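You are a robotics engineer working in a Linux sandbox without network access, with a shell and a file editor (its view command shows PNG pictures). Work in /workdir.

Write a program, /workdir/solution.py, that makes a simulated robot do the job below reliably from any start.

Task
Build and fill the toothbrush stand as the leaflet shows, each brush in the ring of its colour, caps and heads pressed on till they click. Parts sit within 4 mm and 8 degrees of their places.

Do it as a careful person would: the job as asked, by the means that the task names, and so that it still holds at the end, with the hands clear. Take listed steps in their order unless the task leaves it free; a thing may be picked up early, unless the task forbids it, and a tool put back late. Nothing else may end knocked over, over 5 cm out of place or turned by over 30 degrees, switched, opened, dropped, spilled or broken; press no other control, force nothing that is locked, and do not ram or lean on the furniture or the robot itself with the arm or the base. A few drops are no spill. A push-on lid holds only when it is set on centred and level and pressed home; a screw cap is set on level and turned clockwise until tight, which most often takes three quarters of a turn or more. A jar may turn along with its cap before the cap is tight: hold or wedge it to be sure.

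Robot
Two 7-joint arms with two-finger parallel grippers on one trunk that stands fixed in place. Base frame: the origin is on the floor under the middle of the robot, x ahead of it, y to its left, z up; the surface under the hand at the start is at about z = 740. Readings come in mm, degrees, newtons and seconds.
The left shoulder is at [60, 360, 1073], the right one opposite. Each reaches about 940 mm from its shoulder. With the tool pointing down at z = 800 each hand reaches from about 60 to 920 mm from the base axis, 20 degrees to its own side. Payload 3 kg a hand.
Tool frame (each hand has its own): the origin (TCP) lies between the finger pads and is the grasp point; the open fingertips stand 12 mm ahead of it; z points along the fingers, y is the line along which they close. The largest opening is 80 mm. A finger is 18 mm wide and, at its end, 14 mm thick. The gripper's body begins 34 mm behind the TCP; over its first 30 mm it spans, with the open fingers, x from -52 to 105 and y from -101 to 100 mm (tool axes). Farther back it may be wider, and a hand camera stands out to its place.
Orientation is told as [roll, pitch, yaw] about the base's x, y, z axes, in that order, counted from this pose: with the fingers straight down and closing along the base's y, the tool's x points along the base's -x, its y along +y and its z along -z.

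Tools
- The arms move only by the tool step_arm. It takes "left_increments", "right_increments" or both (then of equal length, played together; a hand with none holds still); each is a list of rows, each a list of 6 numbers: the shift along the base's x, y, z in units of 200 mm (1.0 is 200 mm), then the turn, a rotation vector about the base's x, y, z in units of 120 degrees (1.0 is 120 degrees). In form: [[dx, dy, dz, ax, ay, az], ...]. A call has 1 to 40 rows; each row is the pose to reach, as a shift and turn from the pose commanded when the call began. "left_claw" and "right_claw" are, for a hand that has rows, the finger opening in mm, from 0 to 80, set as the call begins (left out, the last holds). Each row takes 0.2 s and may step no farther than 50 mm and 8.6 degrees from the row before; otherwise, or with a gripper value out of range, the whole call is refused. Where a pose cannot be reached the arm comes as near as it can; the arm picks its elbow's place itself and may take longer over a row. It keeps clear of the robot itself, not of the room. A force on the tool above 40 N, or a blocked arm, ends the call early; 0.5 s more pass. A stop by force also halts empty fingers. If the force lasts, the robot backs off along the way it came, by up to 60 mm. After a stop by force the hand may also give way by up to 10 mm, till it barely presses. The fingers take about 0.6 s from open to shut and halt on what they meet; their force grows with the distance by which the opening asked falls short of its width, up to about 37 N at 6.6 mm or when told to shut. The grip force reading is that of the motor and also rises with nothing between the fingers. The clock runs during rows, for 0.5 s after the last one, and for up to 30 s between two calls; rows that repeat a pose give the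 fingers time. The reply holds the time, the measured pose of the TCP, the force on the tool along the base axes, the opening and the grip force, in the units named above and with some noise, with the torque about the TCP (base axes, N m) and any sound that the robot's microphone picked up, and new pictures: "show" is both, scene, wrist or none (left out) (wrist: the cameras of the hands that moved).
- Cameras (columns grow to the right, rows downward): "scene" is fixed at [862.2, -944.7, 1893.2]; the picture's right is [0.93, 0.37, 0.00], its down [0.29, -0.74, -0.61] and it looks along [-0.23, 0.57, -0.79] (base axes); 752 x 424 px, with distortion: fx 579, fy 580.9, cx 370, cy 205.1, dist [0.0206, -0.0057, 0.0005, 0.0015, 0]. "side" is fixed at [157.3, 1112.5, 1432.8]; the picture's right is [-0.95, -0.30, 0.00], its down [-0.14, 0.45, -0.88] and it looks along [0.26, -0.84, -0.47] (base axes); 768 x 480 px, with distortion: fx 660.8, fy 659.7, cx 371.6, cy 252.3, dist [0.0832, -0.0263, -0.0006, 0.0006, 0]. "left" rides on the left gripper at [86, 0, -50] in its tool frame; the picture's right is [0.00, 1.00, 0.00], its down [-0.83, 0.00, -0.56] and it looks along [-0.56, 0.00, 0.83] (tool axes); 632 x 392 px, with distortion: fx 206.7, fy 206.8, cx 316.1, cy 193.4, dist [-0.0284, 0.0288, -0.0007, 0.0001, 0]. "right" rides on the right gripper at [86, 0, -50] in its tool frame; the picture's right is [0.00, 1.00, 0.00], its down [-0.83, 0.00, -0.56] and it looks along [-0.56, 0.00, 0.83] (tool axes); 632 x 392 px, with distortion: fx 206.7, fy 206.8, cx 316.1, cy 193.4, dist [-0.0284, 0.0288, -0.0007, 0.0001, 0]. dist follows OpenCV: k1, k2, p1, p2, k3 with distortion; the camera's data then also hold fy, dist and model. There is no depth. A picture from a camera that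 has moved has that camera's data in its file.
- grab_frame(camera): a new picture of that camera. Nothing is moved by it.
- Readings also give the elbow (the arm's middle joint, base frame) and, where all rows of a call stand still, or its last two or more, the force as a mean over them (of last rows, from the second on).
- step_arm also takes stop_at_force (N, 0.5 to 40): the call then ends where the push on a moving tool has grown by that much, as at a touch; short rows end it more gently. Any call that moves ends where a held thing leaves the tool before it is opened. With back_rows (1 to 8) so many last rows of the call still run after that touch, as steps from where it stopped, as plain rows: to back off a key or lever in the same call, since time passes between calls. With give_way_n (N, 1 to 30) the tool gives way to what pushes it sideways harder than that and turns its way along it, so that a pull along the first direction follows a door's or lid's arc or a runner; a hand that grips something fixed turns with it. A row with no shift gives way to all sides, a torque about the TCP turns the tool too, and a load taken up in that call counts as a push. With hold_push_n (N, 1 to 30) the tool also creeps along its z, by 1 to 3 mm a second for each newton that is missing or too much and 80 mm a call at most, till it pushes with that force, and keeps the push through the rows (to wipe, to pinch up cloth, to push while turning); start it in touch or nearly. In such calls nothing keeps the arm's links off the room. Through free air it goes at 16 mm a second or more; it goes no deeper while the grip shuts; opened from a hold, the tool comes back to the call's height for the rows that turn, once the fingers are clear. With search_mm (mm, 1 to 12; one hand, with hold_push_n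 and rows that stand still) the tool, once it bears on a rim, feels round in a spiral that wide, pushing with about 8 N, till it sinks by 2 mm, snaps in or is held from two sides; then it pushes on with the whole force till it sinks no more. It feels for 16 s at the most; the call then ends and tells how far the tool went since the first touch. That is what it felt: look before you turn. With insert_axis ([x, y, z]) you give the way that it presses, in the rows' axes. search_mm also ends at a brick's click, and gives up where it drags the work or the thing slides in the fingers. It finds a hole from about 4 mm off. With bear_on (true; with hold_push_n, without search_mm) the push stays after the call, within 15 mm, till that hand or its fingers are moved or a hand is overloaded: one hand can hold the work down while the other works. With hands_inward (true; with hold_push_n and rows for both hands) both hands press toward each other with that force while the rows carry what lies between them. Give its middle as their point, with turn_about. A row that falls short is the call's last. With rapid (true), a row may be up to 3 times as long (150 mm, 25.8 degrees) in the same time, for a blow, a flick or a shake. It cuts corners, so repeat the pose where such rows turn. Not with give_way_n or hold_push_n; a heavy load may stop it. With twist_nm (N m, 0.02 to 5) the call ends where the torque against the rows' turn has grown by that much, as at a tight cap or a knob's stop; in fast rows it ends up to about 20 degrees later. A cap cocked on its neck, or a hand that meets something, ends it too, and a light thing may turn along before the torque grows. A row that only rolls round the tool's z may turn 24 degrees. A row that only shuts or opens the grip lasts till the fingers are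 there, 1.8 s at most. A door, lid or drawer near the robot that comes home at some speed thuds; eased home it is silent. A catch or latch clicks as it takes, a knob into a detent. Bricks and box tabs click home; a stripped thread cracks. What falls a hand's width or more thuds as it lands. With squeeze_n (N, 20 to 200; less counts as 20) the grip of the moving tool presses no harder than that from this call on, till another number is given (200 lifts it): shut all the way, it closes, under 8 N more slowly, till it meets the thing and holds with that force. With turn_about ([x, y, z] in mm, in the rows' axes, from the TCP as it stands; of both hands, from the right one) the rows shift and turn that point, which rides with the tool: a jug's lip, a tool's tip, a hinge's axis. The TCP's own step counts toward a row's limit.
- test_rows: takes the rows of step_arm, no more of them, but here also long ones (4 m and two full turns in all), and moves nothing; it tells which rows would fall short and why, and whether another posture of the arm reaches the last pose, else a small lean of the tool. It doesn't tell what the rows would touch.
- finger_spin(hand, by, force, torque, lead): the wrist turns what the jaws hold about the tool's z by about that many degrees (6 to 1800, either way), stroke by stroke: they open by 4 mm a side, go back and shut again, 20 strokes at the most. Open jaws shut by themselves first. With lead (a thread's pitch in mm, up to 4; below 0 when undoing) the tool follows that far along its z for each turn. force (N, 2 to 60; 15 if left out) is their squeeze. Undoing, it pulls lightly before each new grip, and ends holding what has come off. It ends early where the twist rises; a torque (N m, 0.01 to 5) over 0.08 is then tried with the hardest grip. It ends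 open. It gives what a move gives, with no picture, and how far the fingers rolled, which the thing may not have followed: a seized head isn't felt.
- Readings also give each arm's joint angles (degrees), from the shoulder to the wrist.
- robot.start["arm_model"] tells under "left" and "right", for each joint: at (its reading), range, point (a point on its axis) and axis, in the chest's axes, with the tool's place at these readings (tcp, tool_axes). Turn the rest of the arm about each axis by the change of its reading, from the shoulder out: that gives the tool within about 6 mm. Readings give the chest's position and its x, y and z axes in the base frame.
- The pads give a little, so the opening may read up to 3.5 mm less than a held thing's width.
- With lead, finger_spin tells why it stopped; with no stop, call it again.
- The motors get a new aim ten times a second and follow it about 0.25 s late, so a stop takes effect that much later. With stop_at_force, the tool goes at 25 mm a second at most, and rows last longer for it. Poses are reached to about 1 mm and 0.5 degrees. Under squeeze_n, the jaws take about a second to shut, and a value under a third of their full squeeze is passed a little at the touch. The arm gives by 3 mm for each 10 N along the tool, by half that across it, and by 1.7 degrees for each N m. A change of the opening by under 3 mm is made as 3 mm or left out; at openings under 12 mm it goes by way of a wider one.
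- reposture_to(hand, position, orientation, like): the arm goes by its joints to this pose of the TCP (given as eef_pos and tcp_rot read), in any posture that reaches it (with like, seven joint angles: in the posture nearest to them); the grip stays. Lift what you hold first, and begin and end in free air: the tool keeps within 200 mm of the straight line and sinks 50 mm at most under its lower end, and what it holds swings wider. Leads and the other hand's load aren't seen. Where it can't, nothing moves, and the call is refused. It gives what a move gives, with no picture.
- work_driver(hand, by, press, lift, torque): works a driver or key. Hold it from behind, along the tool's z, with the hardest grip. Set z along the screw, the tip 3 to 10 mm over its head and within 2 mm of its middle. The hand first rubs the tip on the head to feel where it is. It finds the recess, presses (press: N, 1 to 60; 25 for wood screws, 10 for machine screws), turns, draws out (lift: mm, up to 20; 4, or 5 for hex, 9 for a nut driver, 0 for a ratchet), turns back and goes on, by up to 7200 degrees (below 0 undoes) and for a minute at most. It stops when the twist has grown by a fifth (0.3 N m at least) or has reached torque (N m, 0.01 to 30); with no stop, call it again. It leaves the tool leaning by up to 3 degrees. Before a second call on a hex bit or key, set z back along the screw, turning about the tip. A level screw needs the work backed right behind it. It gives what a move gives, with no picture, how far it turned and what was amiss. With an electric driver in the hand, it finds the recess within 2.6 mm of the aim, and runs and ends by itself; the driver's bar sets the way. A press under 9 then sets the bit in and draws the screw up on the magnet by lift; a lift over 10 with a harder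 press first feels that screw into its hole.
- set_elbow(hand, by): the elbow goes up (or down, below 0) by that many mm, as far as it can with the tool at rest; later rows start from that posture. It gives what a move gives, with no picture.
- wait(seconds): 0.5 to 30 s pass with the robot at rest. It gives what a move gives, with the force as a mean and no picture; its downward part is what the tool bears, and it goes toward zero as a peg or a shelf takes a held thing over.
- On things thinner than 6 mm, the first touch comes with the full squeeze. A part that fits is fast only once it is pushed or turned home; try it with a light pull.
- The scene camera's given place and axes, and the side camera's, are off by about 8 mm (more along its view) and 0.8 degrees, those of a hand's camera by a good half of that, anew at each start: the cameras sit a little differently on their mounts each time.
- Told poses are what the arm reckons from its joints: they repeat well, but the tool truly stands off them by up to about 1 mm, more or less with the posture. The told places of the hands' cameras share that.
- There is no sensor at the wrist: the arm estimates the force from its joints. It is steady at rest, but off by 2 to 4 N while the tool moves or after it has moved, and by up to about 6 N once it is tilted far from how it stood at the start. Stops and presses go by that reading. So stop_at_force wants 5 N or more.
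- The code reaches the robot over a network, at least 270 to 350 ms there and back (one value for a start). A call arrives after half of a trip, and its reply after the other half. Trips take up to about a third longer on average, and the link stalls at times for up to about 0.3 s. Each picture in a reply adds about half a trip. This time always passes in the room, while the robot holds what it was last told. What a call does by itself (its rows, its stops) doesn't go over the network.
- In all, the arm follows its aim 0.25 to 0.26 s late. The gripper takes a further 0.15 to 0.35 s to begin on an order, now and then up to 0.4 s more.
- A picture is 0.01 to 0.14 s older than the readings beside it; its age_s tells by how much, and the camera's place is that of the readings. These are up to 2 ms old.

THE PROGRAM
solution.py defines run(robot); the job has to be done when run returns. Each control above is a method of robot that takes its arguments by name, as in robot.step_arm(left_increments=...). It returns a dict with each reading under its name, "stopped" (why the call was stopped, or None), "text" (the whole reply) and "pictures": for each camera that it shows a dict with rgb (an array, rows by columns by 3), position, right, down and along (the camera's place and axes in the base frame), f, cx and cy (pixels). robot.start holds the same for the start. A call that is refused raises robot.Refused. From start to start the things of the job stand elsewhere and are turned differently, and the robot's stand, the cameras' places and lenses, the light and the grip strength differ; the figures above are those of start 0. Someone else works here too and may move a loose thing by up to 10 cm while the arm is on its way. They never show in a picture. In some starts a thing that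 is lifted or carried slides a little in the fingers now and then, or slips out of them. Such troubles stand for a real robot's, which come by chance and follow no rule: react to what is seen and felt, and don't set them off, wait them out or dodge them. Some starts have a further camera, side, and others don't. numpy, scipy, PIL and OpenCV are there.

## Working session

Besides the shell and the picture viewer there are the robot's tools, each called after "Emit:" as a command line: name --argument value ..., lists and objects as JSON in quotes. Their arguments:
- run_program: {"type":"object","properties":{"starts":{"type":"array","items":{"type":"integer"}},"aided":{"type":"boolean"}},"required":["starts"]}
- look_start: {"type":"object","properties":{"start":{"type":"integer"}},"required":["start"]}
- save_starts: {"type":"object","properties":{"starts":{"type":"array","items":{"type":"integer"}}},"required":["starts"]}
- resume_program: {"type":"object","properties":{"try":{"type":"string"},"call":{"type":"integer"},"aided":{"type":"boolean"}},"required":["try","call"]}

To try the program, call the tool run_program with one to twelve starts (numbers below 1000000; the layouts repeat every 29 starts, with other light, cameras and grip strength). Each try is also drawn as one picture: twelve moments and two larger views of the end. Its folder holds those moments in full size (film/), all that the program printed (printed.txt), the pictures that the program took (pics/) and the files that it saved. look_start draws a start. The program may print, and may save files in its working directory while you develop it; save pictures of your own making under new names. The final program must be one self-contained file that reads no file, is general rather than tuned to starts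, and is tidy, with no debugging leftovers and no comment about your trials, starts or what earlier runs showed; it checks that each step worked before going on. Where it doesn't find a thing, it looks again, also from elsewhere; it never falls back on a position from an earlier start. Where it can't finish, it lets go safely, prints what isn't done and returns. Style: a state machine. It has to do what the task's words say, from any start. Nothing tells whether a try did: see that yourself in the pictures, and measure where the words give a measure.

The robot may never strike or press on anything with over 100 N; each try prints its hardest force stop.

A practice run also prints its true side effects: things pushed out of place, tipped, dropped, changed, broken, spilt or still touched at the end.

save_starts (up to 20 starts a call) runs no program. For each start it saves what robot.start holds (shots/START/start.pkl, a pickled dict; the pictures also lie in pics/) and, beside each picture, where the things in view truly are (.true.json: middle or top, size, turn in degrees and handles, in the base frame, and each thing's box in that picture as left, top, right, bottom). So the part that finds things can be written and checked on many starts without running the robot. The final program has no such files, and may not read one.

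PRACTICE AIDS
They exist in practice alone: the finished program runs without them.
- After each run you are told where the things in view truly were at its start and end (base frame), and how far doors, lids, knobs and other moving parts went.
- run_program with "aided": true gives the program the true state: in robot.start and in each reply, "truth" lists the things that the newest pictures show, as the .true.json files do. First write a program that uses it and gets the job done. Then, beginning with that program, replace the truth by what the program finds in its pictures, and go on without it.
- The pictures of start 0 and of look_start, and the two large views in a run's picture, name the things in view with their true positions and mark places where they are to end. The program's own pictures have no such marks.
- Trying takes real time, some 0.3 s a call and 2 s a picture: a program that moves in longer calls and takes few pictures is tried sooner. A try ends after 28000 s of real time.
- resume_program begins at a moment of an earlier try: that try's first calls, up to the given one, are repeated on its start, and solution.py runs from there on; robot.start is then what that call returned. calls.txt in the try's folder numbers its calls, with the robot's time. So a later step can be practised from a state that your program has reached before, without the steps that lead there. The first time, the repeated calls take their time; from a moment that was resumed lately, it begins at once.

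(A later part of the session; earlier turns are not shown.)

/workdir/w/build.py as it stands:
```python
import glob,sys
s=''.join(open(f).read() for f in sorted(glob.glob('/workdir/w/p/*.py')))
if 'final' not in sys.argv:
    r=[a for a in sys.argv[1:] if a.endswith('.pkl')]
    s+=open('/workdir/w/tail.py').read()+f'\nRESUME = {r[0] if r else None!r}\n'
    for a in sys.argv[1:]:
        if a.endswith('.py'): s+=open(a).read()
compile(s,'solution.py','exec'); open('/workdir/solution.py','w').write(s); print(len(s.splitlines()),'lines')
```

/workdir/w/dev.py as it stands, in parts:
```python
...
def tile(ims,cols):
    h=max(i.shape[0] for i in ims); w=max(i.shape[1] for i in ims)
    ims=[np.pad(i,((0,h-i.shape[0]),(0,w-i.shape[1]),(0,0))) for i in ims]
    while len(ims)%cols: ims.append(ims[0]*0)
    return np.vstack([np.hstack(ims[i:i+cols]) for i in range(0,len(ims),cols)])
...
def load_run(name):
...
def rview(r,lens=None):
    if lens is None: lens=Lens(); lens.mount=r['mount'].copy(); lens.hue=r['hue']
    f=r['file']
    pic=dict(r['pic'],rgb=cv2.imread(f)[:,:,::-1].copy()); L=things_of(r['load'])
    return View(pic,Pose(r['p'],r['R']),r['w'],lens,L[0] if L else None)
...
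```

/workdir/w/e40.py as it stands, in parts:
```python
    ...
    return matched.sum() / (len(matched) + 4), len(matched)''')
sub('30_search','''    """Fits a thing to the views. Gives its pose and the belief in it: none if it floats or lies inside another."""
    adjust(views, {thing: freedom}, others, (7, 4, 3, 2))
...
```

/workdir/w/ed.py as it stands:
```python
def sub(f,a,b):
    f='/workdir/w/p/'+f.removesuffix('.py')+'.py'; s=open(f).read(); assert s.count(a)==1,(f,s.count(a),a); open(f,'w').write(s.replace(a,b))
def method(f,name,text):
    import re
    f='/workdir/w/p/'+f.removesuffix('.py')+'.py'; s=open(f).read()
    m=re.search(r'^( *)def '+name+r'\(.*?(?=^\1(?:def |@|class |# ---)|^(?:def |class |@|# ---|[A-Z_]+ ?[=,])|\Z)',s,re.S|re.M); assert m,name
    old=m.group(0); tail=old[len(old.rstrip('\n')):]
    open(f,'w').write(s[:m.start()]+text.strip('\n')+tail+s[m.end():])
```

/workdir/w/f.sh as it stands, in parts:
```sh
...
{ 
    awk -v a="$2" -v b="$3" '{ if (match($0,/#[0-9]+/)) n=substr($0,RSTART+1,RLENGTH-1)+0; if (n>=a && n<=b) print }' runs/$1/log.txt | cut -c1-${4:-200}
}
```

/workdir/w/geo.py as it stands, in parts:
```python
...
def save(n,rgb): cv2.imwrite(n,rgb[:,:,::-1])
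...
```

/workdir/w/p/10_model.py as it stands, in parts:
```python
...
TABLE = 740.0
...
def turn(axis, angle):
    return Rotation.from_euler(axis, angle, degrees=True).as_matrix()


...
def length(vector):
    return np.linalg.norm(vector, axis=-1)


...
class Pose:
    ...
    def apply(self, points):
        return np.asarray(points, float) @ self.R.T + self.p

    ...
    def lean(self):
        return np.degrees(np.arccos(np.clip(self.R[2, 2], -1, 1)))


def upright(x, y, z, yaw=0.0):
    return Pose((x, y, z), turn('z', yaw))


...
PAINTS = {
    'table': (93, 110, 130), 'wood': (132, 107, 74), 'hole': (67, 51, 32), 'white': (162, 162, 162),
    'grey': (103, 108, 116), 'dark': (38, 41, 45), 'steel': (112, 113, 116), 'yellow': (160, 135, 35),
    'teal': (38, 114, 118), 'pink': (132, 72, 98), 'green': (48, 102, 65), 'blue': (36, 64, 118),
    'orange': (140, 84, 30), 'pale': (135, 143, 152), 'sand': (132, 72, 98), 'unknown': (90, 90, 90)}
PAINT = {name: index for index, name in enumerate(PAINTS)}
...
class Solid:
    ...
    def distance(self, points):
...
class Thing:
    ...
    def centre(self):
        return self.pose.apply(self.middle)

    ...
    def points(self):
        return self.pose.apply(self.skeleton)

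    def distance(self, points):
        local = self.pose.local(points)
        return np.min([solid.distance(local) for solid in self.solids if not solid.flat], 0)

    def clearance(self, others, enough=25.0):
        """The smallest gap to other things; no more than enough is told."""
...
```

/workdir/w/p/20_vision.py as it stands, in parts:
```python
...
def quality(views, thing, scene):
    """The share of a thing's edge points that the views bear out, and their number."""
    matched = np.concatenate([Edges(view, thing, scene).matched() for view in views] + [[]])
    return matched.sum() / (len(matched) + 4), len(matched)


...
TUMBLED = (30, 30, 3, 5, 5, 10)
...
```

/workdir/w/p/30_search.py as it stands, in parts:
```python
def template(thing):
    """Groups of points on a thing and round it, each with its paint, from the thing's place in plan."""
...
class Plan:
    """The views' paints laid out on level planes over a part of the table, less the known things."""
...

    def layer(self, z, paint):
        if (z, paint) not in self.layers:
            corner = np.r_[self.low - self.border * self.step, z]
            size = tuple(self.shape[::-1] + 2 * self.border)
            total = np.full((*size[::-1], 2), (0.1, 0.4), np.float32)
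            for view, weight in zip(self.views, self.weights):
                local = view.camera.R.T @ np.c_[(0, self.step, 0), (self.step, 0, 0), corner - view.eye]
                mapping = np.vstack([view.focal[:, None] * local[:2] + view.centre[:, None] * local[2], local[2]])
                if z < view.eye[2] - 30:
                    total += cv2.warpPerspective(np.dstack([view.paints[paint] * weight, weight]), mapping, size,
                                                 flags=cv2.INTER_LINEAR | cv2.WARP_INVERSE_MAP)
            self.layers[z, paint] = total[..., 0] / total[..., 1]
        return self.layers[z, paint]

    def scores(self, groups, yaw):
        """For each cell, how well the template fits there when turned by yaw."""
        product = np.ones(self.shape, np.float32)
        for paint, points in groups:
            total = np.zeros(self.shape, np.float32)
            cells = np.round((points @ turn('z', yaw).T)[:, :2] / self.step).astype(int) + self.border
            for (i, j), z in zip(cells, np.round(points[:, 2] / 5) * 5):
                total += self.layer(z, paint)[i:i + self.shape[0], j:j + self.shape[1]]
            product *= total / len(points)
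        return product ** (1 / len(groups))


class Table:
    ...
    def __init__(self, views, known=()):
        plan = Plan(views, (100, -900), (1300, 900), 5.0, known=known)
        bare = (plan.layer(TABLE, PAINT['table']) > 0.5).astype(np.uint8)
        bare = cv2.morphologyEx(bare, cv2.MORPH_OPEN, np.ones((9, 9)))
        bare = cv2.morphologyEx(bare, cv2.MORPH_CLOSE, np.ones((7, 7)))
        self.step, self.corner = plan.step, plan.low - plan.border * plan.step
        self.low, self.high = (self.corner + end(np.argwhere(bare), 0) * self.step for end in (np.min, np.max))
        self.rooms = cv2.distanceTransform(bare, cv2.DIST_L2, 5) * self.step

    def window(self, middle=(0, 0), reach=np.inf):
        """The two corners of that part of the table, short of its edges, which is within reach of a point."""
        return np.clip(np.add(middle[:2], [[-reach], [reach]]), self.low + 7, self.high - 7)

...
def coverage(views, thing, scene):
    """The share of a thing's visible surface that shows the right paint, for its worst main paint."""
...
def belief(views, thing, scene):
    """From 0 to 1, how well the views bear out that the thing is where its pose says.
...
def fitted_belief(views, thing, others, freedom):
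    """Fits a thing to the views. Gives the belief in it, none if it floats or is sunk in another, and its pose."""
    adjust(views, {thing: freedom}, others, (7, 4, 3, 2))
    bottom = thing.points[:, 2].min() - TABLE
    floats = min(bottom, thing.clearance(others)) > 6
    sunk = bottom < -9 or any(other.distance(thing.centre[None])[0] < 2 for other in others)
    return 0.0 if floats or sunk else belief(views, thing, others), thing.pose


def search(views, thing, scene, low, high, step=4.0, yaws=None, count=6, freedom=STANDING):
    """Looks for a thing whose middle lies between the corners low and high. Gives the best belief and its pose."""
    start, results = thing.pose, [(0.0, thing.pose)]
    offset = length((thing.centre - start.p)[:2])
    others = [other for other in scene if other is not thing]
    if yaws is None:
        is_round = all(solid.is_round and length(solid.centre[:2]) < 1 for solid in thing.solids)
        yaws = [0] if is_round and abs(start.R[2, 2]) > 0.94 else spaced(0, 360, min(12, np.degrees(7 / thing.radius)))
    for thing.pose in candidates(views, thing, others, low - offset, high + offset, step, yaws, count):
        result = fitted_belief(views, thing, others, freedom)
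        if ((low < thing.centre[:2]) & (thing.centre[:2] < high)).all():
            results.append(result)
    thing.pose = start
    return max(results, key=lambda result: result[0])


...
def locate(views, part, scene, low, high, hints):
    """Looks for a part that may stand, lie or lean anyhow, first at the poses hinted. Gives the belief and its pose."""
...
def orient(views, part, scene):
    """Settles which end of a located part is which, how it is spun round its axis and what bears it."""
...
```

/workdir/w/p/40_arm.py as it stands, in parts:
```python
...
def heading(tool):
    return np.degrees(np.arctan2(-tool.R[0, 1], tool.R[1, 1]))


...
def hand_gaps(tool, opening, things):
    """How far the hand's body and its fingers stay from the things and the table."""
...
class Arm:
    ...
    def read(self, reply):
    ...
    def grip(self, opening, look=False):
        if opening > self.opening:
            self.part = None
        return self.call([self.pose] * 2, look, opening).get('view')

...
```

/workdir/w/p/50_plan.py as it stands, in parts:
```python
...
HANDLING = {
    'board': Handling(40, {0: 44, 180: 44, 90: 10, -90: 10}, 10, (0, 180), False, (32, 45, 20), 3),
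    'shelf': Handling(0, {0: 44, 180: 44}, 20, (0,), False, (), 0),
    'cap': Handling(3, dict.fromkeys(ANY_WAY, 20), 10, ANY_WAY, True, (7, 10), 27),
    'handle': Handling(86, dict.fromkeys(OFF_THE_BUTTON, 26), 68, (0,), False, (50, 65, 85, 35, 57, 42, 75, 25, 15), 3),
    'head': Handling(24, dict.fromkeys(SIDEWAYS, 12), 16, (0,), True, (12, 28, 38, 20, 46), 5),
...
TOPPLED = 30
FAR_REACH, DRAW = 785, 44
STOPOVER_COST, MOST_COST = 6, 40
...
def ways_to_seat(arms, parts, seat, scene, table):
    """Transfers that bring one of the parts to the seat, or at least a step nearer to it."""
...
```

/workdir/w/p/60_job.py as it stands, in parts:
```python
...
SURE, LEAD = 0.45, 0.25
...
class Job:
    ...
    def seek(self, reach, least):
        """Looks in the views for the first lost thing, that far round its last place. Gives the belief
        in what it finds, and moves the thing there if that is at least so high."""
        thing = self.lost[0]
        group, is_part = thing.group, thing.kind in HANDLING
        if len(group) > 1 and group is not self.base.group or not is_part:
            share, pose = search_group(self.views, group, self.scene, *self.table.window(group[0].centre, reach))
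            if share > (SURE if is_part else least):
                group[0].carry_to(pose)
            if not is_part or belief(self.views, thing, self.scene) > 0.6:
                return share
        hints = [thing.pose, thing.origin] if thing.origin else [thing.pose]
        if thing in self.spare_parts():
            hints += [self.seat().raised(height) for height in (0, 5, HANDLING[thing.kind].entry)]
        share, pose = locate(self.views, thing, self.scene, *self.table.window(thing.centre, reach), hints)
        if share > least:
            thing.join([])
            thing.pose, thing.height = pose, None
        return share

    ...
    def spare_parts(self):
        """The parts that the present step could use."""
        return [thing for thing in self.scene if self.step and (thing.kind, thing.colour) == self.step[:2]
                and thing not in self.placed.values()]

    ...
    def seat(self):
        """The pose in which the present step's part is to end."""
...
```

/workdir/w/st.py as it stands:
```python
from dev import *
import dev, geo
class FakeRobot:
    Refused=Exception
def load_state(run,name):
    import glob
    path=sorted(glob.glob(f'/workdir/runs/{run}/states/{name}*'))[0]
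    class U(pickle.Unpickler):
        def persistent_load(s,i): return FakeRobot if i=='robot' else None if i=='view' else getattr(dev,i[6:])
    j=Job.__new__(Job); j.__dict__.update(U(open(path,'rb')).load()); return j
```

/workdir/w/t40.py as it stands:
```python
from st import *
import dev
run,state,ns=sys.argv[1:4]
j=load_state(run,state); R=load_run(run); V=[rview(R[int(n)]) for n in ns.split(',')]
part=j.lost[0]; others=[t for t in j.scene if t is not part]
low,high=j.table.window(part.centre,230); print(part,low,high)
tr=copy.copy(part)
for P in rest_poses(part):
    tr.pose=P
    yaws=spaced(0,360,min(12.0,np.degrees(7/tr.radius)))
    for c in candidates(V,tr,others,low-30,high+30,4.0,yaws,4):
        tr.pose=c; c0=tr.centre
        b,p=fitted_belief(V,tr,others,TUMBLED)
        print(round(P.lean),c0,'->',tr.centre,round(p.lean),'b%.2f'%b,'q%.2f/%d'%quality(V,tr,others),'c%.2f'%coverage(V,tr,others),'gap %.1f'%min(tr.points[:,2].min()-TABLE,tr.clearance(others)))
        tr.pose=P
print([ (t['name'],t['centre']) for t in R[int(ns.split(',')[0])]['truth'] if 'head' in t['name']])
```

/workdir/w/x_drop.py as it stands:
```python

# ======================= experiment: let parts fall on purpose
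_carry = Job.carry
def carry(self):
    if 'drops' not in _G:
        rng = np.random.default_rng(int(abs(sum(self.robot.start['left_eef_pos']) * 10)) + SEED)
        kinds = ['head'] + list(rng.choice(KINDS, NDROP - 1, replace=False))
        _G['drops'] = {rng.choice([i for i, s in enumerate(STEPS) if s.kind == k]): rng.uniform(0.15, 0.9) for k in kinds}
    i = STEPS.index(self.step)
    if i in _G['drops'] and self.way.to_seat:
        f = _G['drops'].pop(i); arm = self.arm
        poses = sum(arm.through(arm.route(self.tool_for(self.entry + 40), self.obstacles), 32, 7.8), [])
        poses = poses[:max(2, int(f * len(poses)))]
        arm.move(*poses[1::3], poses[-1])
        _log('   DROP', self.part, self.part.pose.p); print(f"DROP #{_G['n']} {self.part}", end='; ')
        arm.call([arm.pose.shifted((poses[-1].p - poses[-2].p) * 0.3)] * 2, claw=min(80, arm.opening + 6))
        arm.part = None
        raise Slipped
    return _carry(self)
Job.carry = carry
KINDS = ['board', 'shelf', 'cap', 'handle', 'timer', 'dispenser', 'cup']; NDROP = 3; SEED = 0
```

View /workdir/w/b.png

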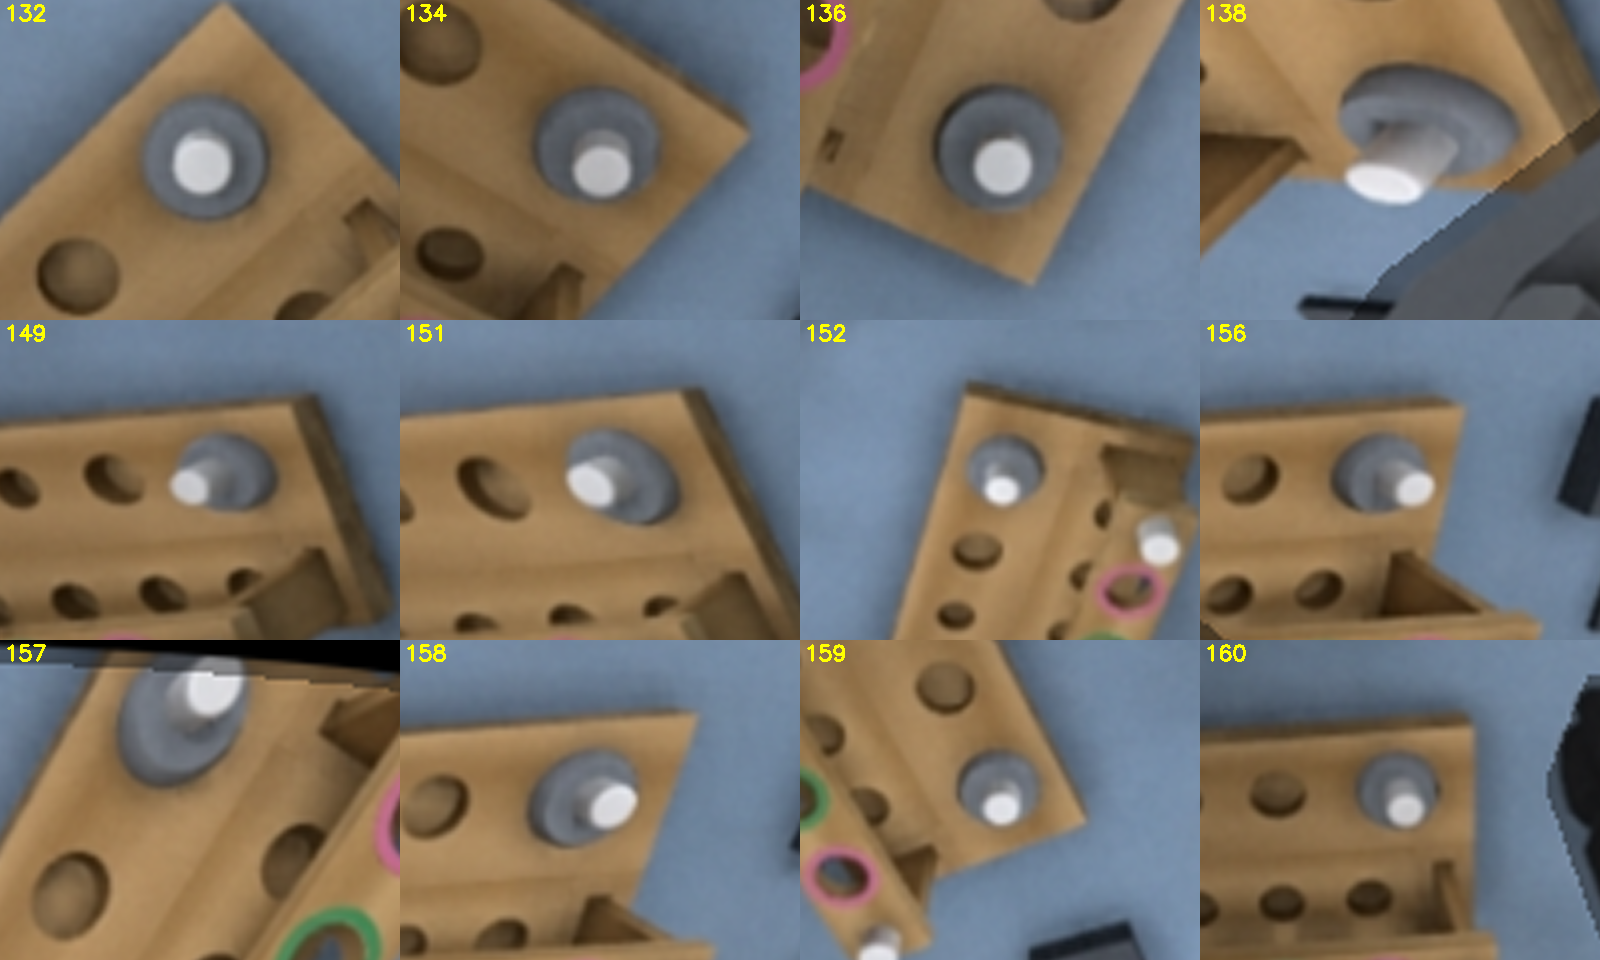

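View /workdir/w/a.png

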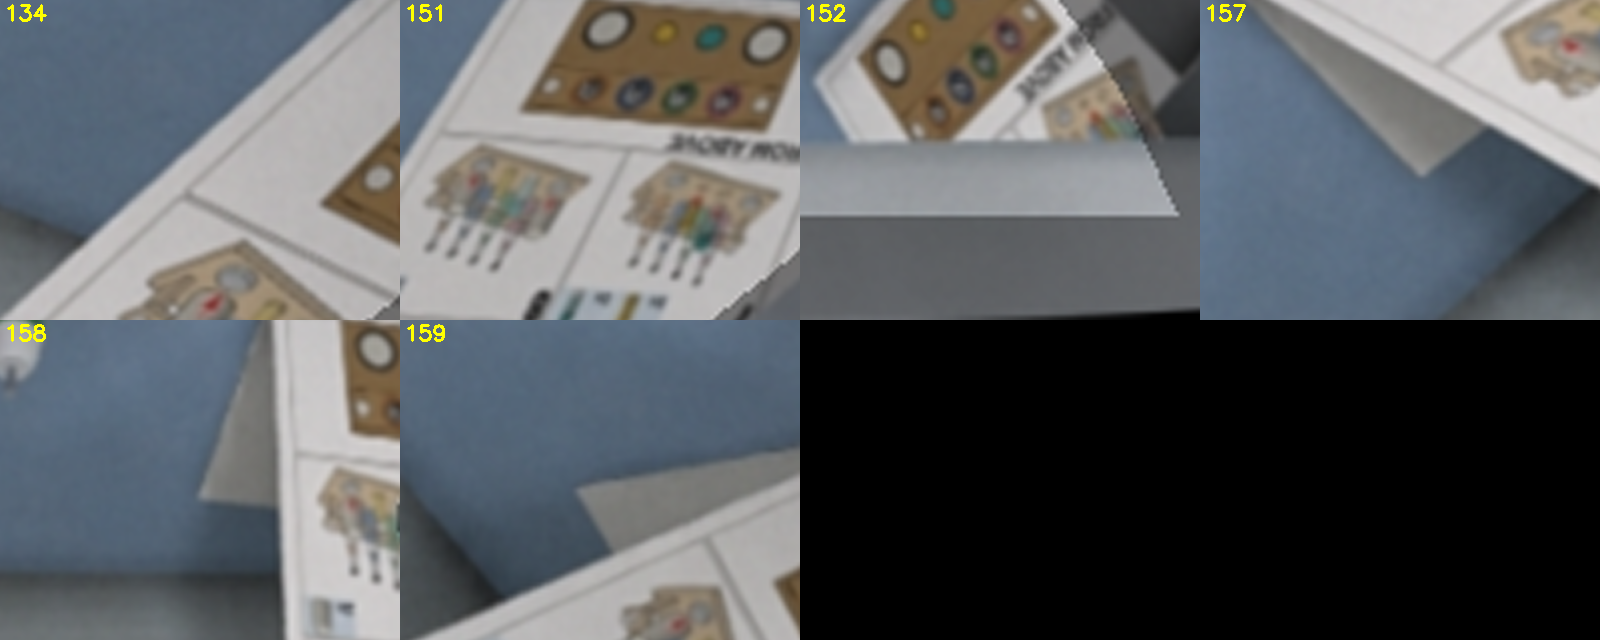

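```bash
cd /workdir/w; python3 - <<'E'
from ed import *
sub('60_job','''        share, pose = locate(self.views, thing, self.scene, *self.table.window(thing.centre, reach), hints)
''','''        low, high = np.minimum(self.table.window(thing.centre, reach), (OUT_OF_REACH, np.inf))
        share, pose = locate(self.views, thing, self.scene, low, high, hints)
''')
sub('50_plan','FAR_REACH, DRAW = 785, 44','FAR_REACH, OUT_OF_REACH, DRAW = 785, 950, 44')
E
python3 t40.py 033_start421 0130_find 132,134,136 | grep -v "b0.0"; cat > t42.py <<'E'
from st import *
run,state,ns=sys.argv[1:4]
j=load_state(run,state); R=load_run(run); j.views=[rview(R[int(n)]) for n in ns.split(',')]
t0=time.time(); print(j.seek(230,LEAD), time.time()-t0); part=j.lost[0]; orient(j.views,part,j.scene); print(part.pose.p,part.pose.R[:,2],belief(j.views,part,j.scene))
t0=time.time()
W=sorted(ways_to_seat(j.arms,j.spare_parts(),j.seat(),j.obstacles,j.table),key=lambda w:w.cost)
print(len(W),'%.0fs'%(time.time()-t0),j.step)
for w in W[:4]:
    a=w.part.pose*w.grip.pose; b=w.end.pose*w.grip.pose
    print('  ',w.part,w.arm.name,'%.1f'%w.cost,w.end.spin,w.end.pose.p,'yaw %.0f lean %.0f'%(w.end.pose.yaw,w.end.pose.lean),'grip',w.grip.pose.p,'h%.0f/%.0f > /%.0f'%(heading(a),180-a.lean,180-b.lean),np.round(hand_gaps(a,w.opening,[t for t in j.obstacles if t is not w.part]),1))
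E
python3 t42.py 033_start421 0130_find 132,134,136
```

```text
cap [ 427.   -260.88] [882.89 199.12]
0 [ 425.   -278.88  743.49] -> [ 426.69 -278.36  743.21] 4 b0.18 q0.28/85 c0.45 gap -0.9
0 [ 425.   -226.88  743.49] -> [ 424.54 -230.35  745.23] 4 b0.34 q0.38/90 c0.62 gap 1.1
0 [425.   213.12 743.49] -> [425.49 199.66 743.29] 2 b0.44 q0.55/29 c0.57 gap -0.6
0 [ 425.   -214.88  743.49] -> [ 425.4  -211.61  742.93] 2 b0.25 q0.29/85 c0.59 gap -0.9
90 [ 422.41 -101.22  750.05] -> [421.38 -98.29 749.9 ] 88 b0.26 q0.26/139 c0.79 gap 0.2
90 [ 422.41 -241.22  750.05] -> [ 418.07 -241.68  748.03] 91 b0.31 q0.31/137 c0.94 gap -2.2
90 [ 422.41 -221.22  750.05] -> [ 417.91 -224.79  752.46] 88 b0.28 q0.28/152 c0.99 gap 2.7
90 [ 422.41 -185.22  750.05] -> [ 420.57 -183.86  749.34] 90 b0.16 q0.16/131 c0.92 gap -0.8
180 [ 425.   -254.88  750.51] -> [ 424.04 -253.68  749.61] 178 b0.31 q0.37/120 c0.58 gap -1.2
180 [ 425.   -238.88  750.51] -> [ 423.5  -236.45  748.72] 179 b0.30 q0.37/118 c0.57 gap -2.0
180 [ 425.   -194.88  750.51] -> [ 427.68 -193.74  752.76] 176 b0.30 q0.33/113 c0.63 gap 1.5
180 [ 425.   -110.88  750.51] -> [ 424.93 -113.03  750.42] 178 b0.18 q0.27/111 c0.47 gap -0.4
[('pink brush head', [758.0, -402.0, 778.0]), ('green brush head', [745.0, -501.0, 778.0])]
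0.3689200517558727 2.053313732147217
[ 423.65 -230.32  742.15] [0.17 0.15 0.97] 0.3294010889292196
30 2s Step(kind='cap', colour='white', place=(122, 40, 76))
   cap right 5.7 80 [ 749.85 -243.71  816.  ] yaw -5 lean 0 grip [ 0.   0.  15.4] h40/13 > /0 [9.8 3. ]
   cap right 5.7 90 [ 749.85 -243.71  816.  ] yaw 5 lean 0 grip [ 0.   0.  15.4] h40/13 > /0 [9.8 3. ]
   cap right 5.7 70 [ 749.85 -243.71  816.  ] yaw -15 lean 0 grip [ 0.   0.  15.4] h40/13 > /0 [9.8 3. ]
   cap right 5.8 60 [ 749.85 -243.71  816.  ] yaw -25 lean 0 grip [ 0.   0.  15.4] h40/13 > /0 [9.8 3. ]
```

```bash
cd /workdir/w; python3 - <<'E'
from ed import *
method('30_search','candidates','''
def is_between(low, high, point):
    return ((low < point[:2]) & (point[:2] < high)).all()


def candidates(views, thing, known, low, high, step, yaws):
    """Poses in a part of the table, the likeliest first, for a thing at its present height and lean."""
    start, groups = thing.pose, template(thing)
    margin = length((thing.centre - start.p)[:2]) + 4 * step
    border = max(length(points[:, :2]).max() for _, points in groups)
    plan = Plan(views, low - margin, high + margin, step, border, known)
    best, best_yaw = np.zeros(plan.shape, np.float32), np.zeros(plan.shape)
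    for yaw in yaws:
        score = plan.scores(groups, yaw)
        best_yaw[score > best] = yaw
        best = np.maximum(best, score)
    size = 2 * int(10 / step) + 1
    cells = np.argwhere(best >= cv2.dilate(best, np.ones((size, size), np.uint8)))
    for cell in cells[np.argsort(-best[tuple(cells.T)])]:
        pose = Pose((*(plan.low + cell * step), start.p[2]), turn('z', best_yaw[tuple(cell)]) @ start.R)
        if is_between(low, high, pose.apply(thing.middle)):
            yield pose
''')
sub('30_search','''    offset = length((thing.centre - start.p)[:2])
    others''','''    others''')
sub('30_search','''    for thing.pose in candidates(views, thing, others, low - offset, high + offset, step, yaws, count):
        result = fitted_belief(views, thing, others, freedom)
        if ((low < thing.centre[:2]) & (thing.centre[:2] < high)).all():
''','''    for thing.pose in itertools.islice(candidates(views, thing, others, low, high, step, yaws), count):
        result = fitted_belief(views, thing, others, freedom)
        if is_between(low, high, thing.centre):
''')
E
sed -i 's/for c in candidates(V,tr,others,low-30,high+30,4.0,yaws,4):/for c in itertools.islice(candidates(V,tr,others,low,high,4.0,yaws),4):/' t40.py
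python3 t40.py 033_start421 0130_find 132,134,136 | grep -v "b0.0"; python3 t42.py 033_start421 0130_find 132,134,136
```

```text
cap [ 427.   -260.88] [882.89 199.12]
90 [440.49 101.37 750.05] -> [439.82  99.71 752.33] 91 b0.49 q0.60/77 c0.57 gap -5.1
180 [447.    99.12 750.51] -> [446.64  95.01 751.94] 179 b0.17 q0.45/58 c0.27 gap -1.7
[('pink brush head', [758.0, -402.0, 778.0]), ('green brush head', [745.0, -501.0, 778.0])]
0.5961287258045362 1.8932783603668213
[444.51  96.1  755.9 ] [-0.83  0.55 -0.02] 0.566212211025489
20 4s Step(kind='cap', colour='white', place=(122, 40, 76))
   cup right 0.4 None [540. 135. 747.] yaw 0 lean 0 grip [ 0.   0.  62.4] h-1/0 > /0 [25.  24.2]
   cup right 0.4 None [540. 135. 747.] yaw 0 lean 0 grip [ 0.   0.  62.4] h-11/0 > /0 [25.  24.5]
   cup right 0.4 None [540. 135. 747.] yaw 0 lean 0 grip [ 0.   0.  62.4] h9/0 > /0 [25.  21.3]
   cup right 0.5 None [540. 135. 747.] yaw 0 lean 0 grip [ 0.   0.  62.4] h-21/0 > /0 [25.  24.5]
```

```bash
cd /workdir/w; cat > t43.py <<'E'
from st import *
j=load_state('033_start421','0130_find'); R=load_run('033_start421'); V=[rview(R[n]) for n in (132,134,136)]
part=j.lost[0]; others=[t for t in j.scene if t is not part]
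low,high=j.table.window(part.centre,230)
tr=copy.copy(part); ims=[]
for z in (740,767):
    tr.pose=upright(0,0,z); groups=template(tr); print([(list(PAINTS)[p],len(x),x[:,2].min(),x[:,2].max()) for p,x in groups])
    plan=Plan(V,low,high,4.0,30,others); s=plan.scores(groups,0); c=((np.array([652,-32])-low)/4).round().astype(int)
    print(s.max(), s[c[0]-2:c[0]+3,c[1]-2:c[1]+3].max(), [plan.scores([g],0)[tuple(c)] for g in groups])
    ims+=[cv2.resize(np.dstack([x*255]*3).astype(np.uint8),(460,460),interpolation=0) for x in [s]+[plan.scores([g],0) for g in groups]]
tr.pose=upright(652,-32,767.8); print(fitted_belief(V,tr,others,TUMBLED)[0],tr.pose.p,quality(V,tr,others),coverage(V,tr,others))
print([(str(t),t.pose.p) for t in others if t.kind=='cup'])
save('a.png',tile(ims,3))
E
python3 t43.py
```

```text
[('table', 40, np.float64(739.9899999999998), np.float64(739.9899999999998)), ('white', 40, np.float64(742.0247555279952), np.float64(754.0))]
0.65038323 0.3502414 [np.float32(0.19813669), np.float32(0.61766946)]
[('table', 40, np.float64(739.9899999999998), np.float64(739.9899999999998)), ('white', 40, np.float64(769.0247555279952), np.float64(781.0))]
0.781892 0.3672566 [np.float32(0.1953676), np.float32(0.6903776)]
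0.952755905511811 [652.11 -31.81 766.82] (np.float64(0.952755905511811), 123) 0.9709589041095891
[('cup', array([486.19,  37.94, 740.  ])), ('cup', array([449.21, 129.05, 740.  ]))]
```

View /workdir/w/a.png

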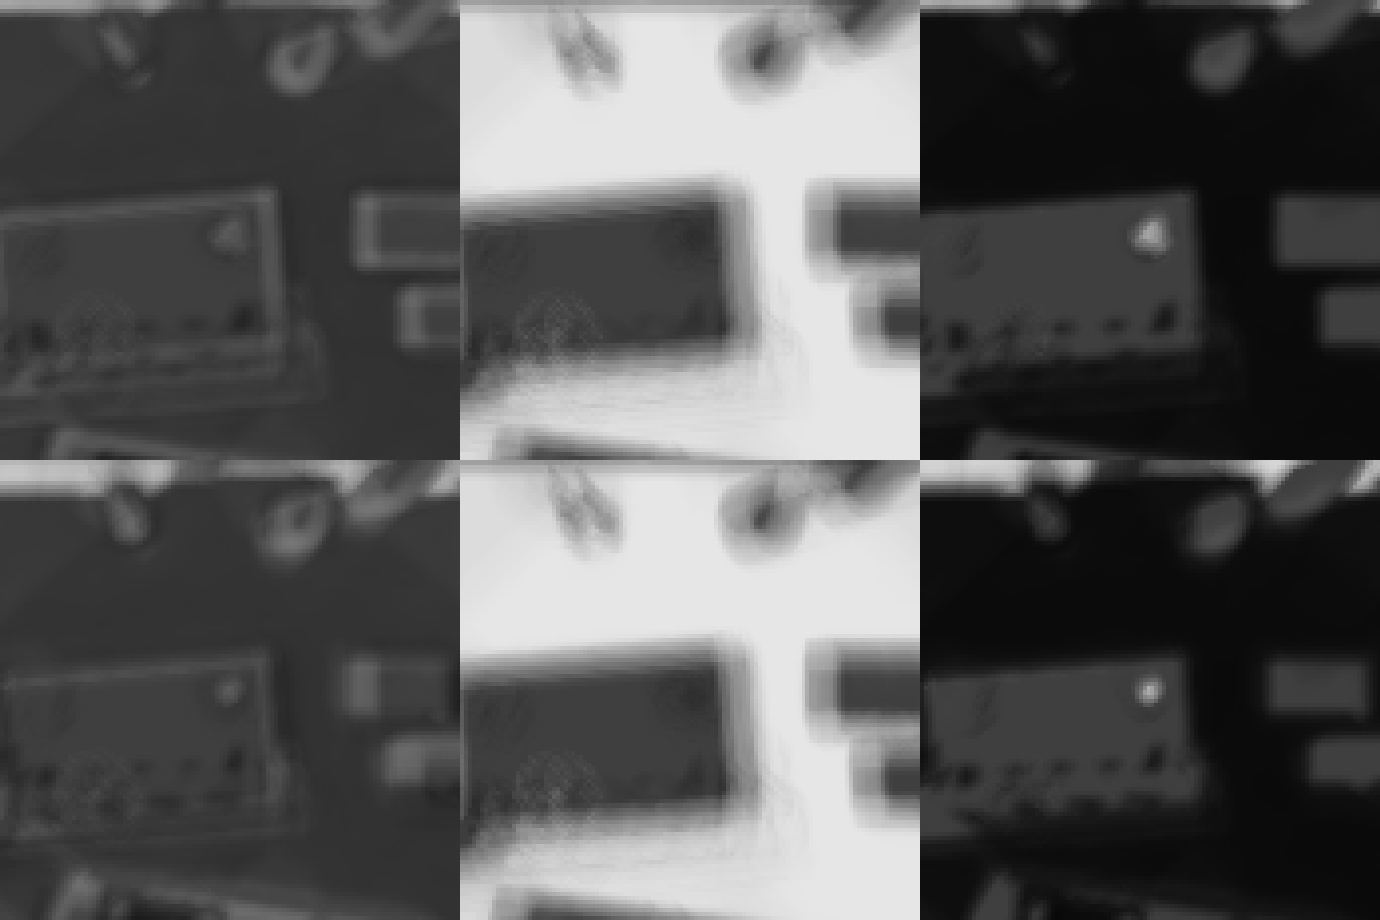

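```bash
cd /workdir/w; python3 - <<'E'
from ed import *
sub('30_search','''    def layer(self, z, paint):
        if (z, paint) not in self.layers:''','''    def layer(self, z, paint, unseen):
        """How surely each cell at that height shows the paint; unseen is the value where no view tells."""
        if (z, paint) not in self.layers:''')
sub('30_search','(0.1, 0.4), np.float32)','(0.4 * unseen, 0.4), np.float32)')
sub('30_search','''        """For each cell, how well the template fits there when turned by yaw."""
        product = np.ones(self.shape, np.float32)
        for paint, points in groups:
            total = np.zeros(self.shape, np.float32)
''','''        """For each cell, how well the template fits there when turned by yaw. Known things do as a backdrop."""
        product = np.ones(self.shape, np.float32)
        for paint, points in groups:
            total, unseen = np.zeros(self.shape, np.float32), 0.8 if paint == PAINT['table'] else 0.2
''')
sub('30_search','self.layer(z, paint)[i:','self.layer(z, paint, unseen)[i:')
sub('30_search',"plan.layer(TABLE, PAINT['table']) > 0.5","plan.layer(TABLE, PAINT['table'], 0.25) > 0.5")
E
python3 t40.py 033_start421 0130_find 132,134,136 | grep -v "b0.0"; python3 t42.py 033_start421 0130_find 132,134,136; ls *.py | tr '\n' ' '
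```

```text
cap [ 427.   -260.88] [882.89 199.12]
0 [651.   -28.88 761.49] -> [652.05 -31.82 769.89] 1 b0.95 q0.95/123 c0.97 gap -1.6
[('pink brush head', [758.0, -402.0, 778.0]), ('green brush head', [745.0, -501.0, 778.0])]
0.5585585585585585 2.066784143447876
[424.9   97.25 765.34] [0.42 0.07 0.9 ] 0.5486725663716814
20 38s Step(kind='cap', colour='white', place=(122, 40, 76))
   cup right 0.4 None [540. 135. 747.] yaw 0 lean 0 grip [ 0.   0.  62.4] h-1/0 > /0 [25.  13.9]
   cup right 0.4 None [540. 135. 747.] yaw 0 lean 0 grip [ 0.   0.  62.4] h-11/0 > /0 [25.  10.9]
   cup right 0.4 None [540. 135. 747.] yaw 0 lean 0 grip [ 0.   0.  62.4] h9/0 > /0 [25.  16.9]
   cup right 0.5 None [540. 135. 747.] yaw 0 lean 0 grip [ 0.   0.  62.4] h-21/0 > /0 [25.   8.4]
ba0.py ba1.py build.py dev.py e1.py e2.py e3.py e40.py ed.py endpics.py exp_head.py fg.py fg2.py final_v1.py geo.py lay.py lay2.py mk.py mont.py ov0.py p2.py p3.py prof.py pv.py s1.py s2.py s3.py s4.py s5.py s6.py s7.py st.py sv.py t1.py t10.py t11.py t12.py t13.py t14.py t15.py t16.py t17.py t18.py t19.py t2.py t20.py t21.py t22.py t23.py t24.py t25.py t26.py t27.py t28.py t29.py t3.py t30.py t31.py t32.py t4.py t40.py t41.py t42.py t43.py t5.py t6.py t7.py t8.py t9.py tail.py v1.py x_draw.py x_drop.py x_out.py x_servo.py x_shape.py 
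```

```bash
cd /workdir/w; python3 t43.py; cat >> t43.py <<'E'
for z in (740,758,767):
    tr.pose=upright(0,0,z); print([c.p[:2].round().tolist() for c in itertools.islice(candidates(V,tr,others,low,high,4.0,[0]),14)])
E
python3 t43.py | tail -3
```

```text
[('table', 40, np.float64(739.9899999999998), np.float64(739.9899999999998)), ('white', 40, np.float64(742.0247555279952), np.float64(754.0))]
0.69170547 0.59158266 [np.float32(0.58728385), np.float32(0.59307295)]
[('table', 40, np.float64(739.9899999999998), np.float64(739.9899999999998)), ('white', 40, np.float64(769.0247555279952), np.float64(781.0))]
0.82034004 0.6208254 [np.float32(0.5744615), np.float32(0.6709313)]
0.952755905511811 [652.11 -31.81 766.82] (np.float64(0.952755905511811), 123) 0.9709589041095891
[('cup', array([486.19,  37.94, 740.  ])), ('cup', array([449.21, 129.05, 740.  ]))]
[[659.0, -37.0], [499.0, 31.0], [435.0, 163.0], [463.0, 119.0], [475.0, 59.0], [723.0, 155.0], [627.0, 107.0], [675.0, 111.0], [635.0, -141.0], [751.0, 155.0], [643.0, -245.0], [631.0, -101.0], [875.0, -201.0], [763.0, -137.0]]
[[431.0, -177.0], [431.0, -217.0], [431.0, -109.0], [431.0, 99.0], [655.0, -33.0], [503.0, 31.0], [467.0, 115.0], [715.0, 147.0], [631.0, 103.0], [667.0, 103.0], [647.0, -253.0], [723.0, -169.0], [735.0, -153.0], [871.0, -201.0]]
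[[439.0, -253.0], [439.0, -181.0], [439.0, -209.0], [431.0, 87.0], [435.0, -109.0], [443.0, 187.0], [651.0, -33.0], [431.0, -13.0], [507.0, 31.0], [475.0, 107.0], [715.0, 147.0], [643.0, -173.0], [635.0, 99.0], [635.0, -81.0]]
```

View /workdir/w/a.png

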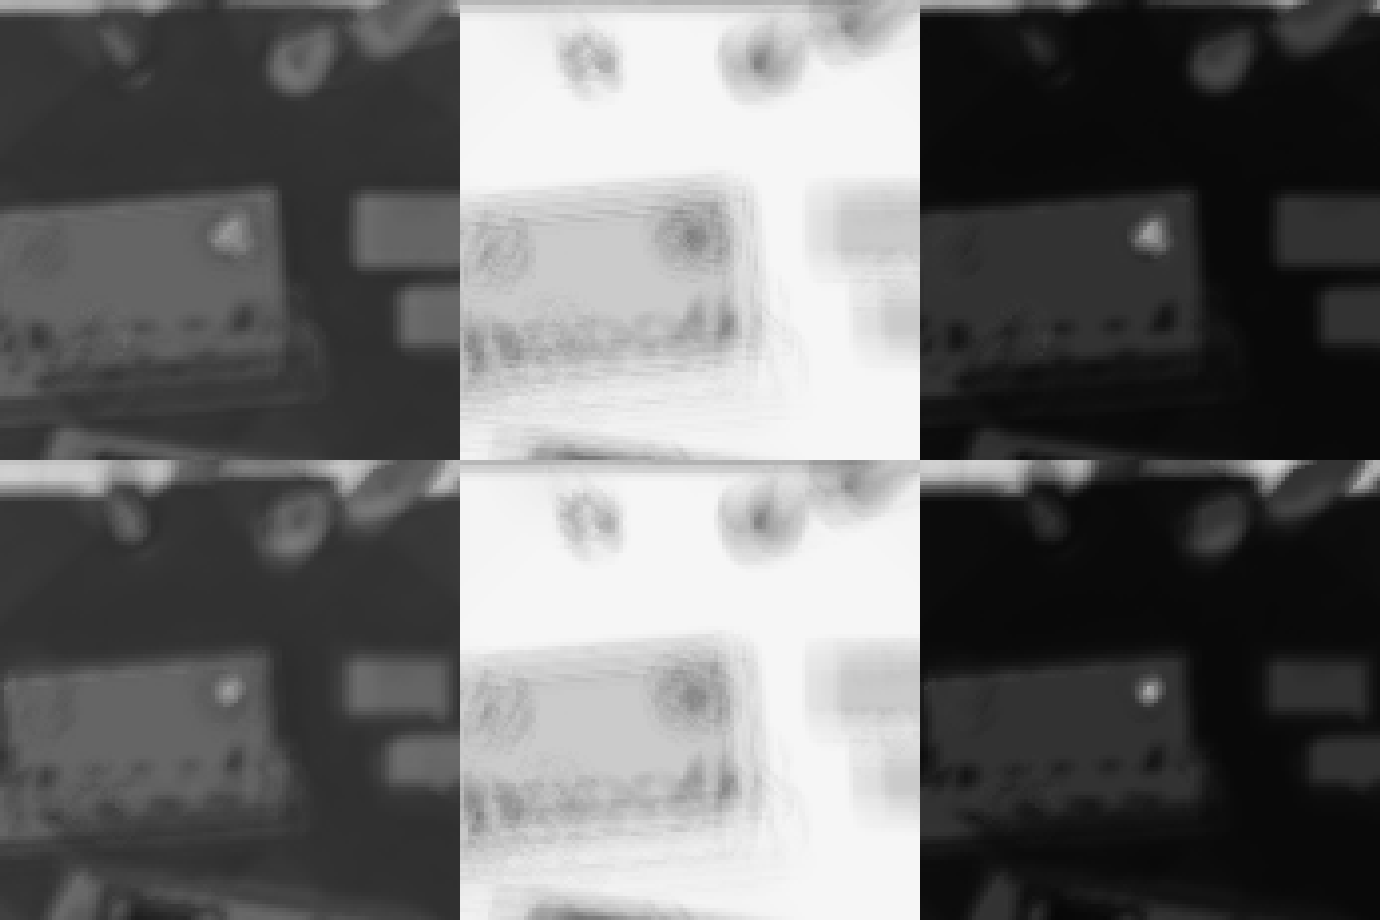

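```bash
cd /workdir/w; python3 - <<'E'
from ed import *
sub('30_search','''def candidates(views, thing, known, low, high, step, yaws):
    """Poses in a part of the table, the likeliest first, for a thing at its present height and lean."""
    start, groups = thing.pose, template(thing)
''','''def hover(thing, others):
    """How far a thing is from the table and from anything else that could bear it."""
    return min(thing.points[:, 2].min() - TABLE, thing.clearance(others))


def candidates(views, thing, known, low, high, step, yaws):
    """Poses in a part of the table, the likeliest first, for a thing at its present height and lean."""
    start, trial, groups = thing.pose, copy.copy(thing), template(thing)
''')
sub('30_search','''        pose = Pose((*(plan.low + cell * step), start.p[2]), turn('z', best_yaw[tuple(cell)]) @ start.R)
        if is_between(low, high, pose.apply(thing.middle)):
            yield pose
''','''        trial.pose = Pose((*(plan.low + cell * step), start.p[2]), turn('z', best_yaw[tuple(cell)]) @ start.R)
        if is_between(low, high, trial.centre) and hover(trial, known) < 12:
            yield trial.pose
''')
sub('30_search','''    bottom = thing.points[:, 2].min() - TABLE
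    floats = min(bottom, thing.clearance(others)) > 6
    sunk = bottom < -9 or any(other.distance(thing.centre[None])[0] < 2 for other in others)
    return 0.0 if floats or sunk else belief''','''    sunk = thing.points[:, 2].min() < TABLE - 9 or any(other.distance(thing.centre[None])[0] < 2 for other in others)
    return 0.0 if sunk or hover(thing, others) > 6 else belief''')
E
python3 t42.py 033_start421 0130_find 132,134,136; python3 t42.py 033_start418 0228_find 230,232,234 | head -3
cat > t44.py <<'E'
# regression: every find after a slip/move in earlier runs; compare seek's result with the pose that the run settled on
from st import *
import re,os
for d in sorted(glob.glob('/workdir/runs/'+sys.argv[1])):
    run=os.path.basename(d); log=open(d+'/log.txt').read() if os.path.exists(d+'/log.txt') else ''
    S=sorted(glob.glob(d+'/states/*_find.pkl'))
    if not S: continue
    R=load_run(run)
    for s in S:
        n=int(os.path.basename(s)[:4])
        try: j=load_state(run,os.path.basename(s)[:-4])
        except Exception as e: print(run,'load',e); break
        ns=[]
        for k in sorted(R):
            if k>n:
                if R[k]['state']!='find' or len(ns)==3: break
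                ns.append(k)
        if not ns: continue
        th=j.lost[0]; j.views=[rview(R[k]) for k in ns]; t0=time.time()
        if not hasattr(j.table,'rooms'): continue
        b=j.seek(230 if th.kind in HANDLING else 160,LEAD)
        after=log[log.index(f'== find #{n} '):]; old=re.search(r'(locate|search) '+re.escape(str(th))+r' ([\d.]+) (\[.*?\])[^\n]*\n(?!  (search|locate))',after)
        print(run,n,th,'new %.2f'%b,th.pose.p.round(),'l%.0f'%th.pose.lean,'| old',old and old.group(2,3),'%.0fs'%(time.time()-t0),flush=True)
E
timeout 550 python3 t44.py '02[789]_*' 2>&1 | tail -50
```

```text
0.952755905511811 1.8697540760040283
[652.16 -31.88 766.76] [-0.03 -0.    1.  ] 0.9606299212598425
30 2s Step(kind='cap', colour='white', place=(122, 40, 76))
   cap right 4.9 80 [ 749.85 -243.71  816.  ] yaw -5 lean 0 grip [ 0.   0.  15.4] h-179/2 > /0 [17.1  1.7]
   cap right 4.9 90 [ 749.85 -243.71  816.  ] yaw 5 lean 0 grip [ 0.   0.  15.4] h-179/2 > /0 [17.1  1.7]
   cap right 4.9 70 [ 749.85 -243.71  816.  ] yaw -15 lean 0 grip [ 0.   0.  15.4] h-179/2 > /0 [17.1  1.7]
   cap right 4.9 60 [ 749.85 -243.71  816.  ] yaw -25 lean 0 grip [ 0.   0.  15.4] h-179/2 > /0 [17.1  1.7]
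0.7535321821036107 3.412623643875122
[622.54 -39.   746.73] [-0.92 -0.03  0.4 ] 0.8333726084895328
6 21s Step(kind='head', colour='pink', place=(-78.0, 40, 120))
028_start413 40 base new 0.99 [773. -94. 740.] l0 | old ('0.99', '[772.8 -94.  740.4]') 1s
028_start425 112 cap new 0.97 [618. 426. 739.] l1 | old ('0.97', '[617.8 426.5 739.4]') 2s
029_start404 307 dispenser new 0.93 [ 497. -319.  741.] l0 | old ('0.93', '[ 496.9 -319.7  741.6]') 3s
029_start407 167 blue handle new 0.83 [ 653. -522.  747.] l1 | old ('0.82', '[ 652.7 -521.2  746.3]') 4s
029_start414 89 cap new 0.94 [580. 218. 740.] l1 | old ('0.94', '[579.9 218.4 740. ]') 2s
029_start417 256 orange head new 0.87 [ 563. -164.  752.] l104 | old ('0.61', '[ 563.5 -163.8  748.3]') 4s
029_start417 303 orange head new 0.64 [ 268. -375.  750.] l98 | old ('0.53', '[ 268.3 -375.   747.6]') 4s
```

```bash
cd /workdir/w; python3 - <<'E'
s=open('x_drop.py').read()
s=s.replace("rng.uniform(0.15, 0.9)","rng.uniform(25, 330)")
s=s.replace("poses = poses[:max(2, int(f * len(poses)))]","d = np.cumsum([length(b.p - a.p) for a, b in zip([arm.pose] + poses, poses)]); poses = poses[:max(2, min(int((d < f).sum()), len(poses) - 2))]")
s=s.replace("NDROP = 3; SEED = 0","NDROP = 5; SEED = 1")
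open('x_drop.py','w').write(s)
E
awk 'length>120{print FILENAME": "FNR}' p/*; python3 build.py x_drop.py
```

```text
2217 lines
```

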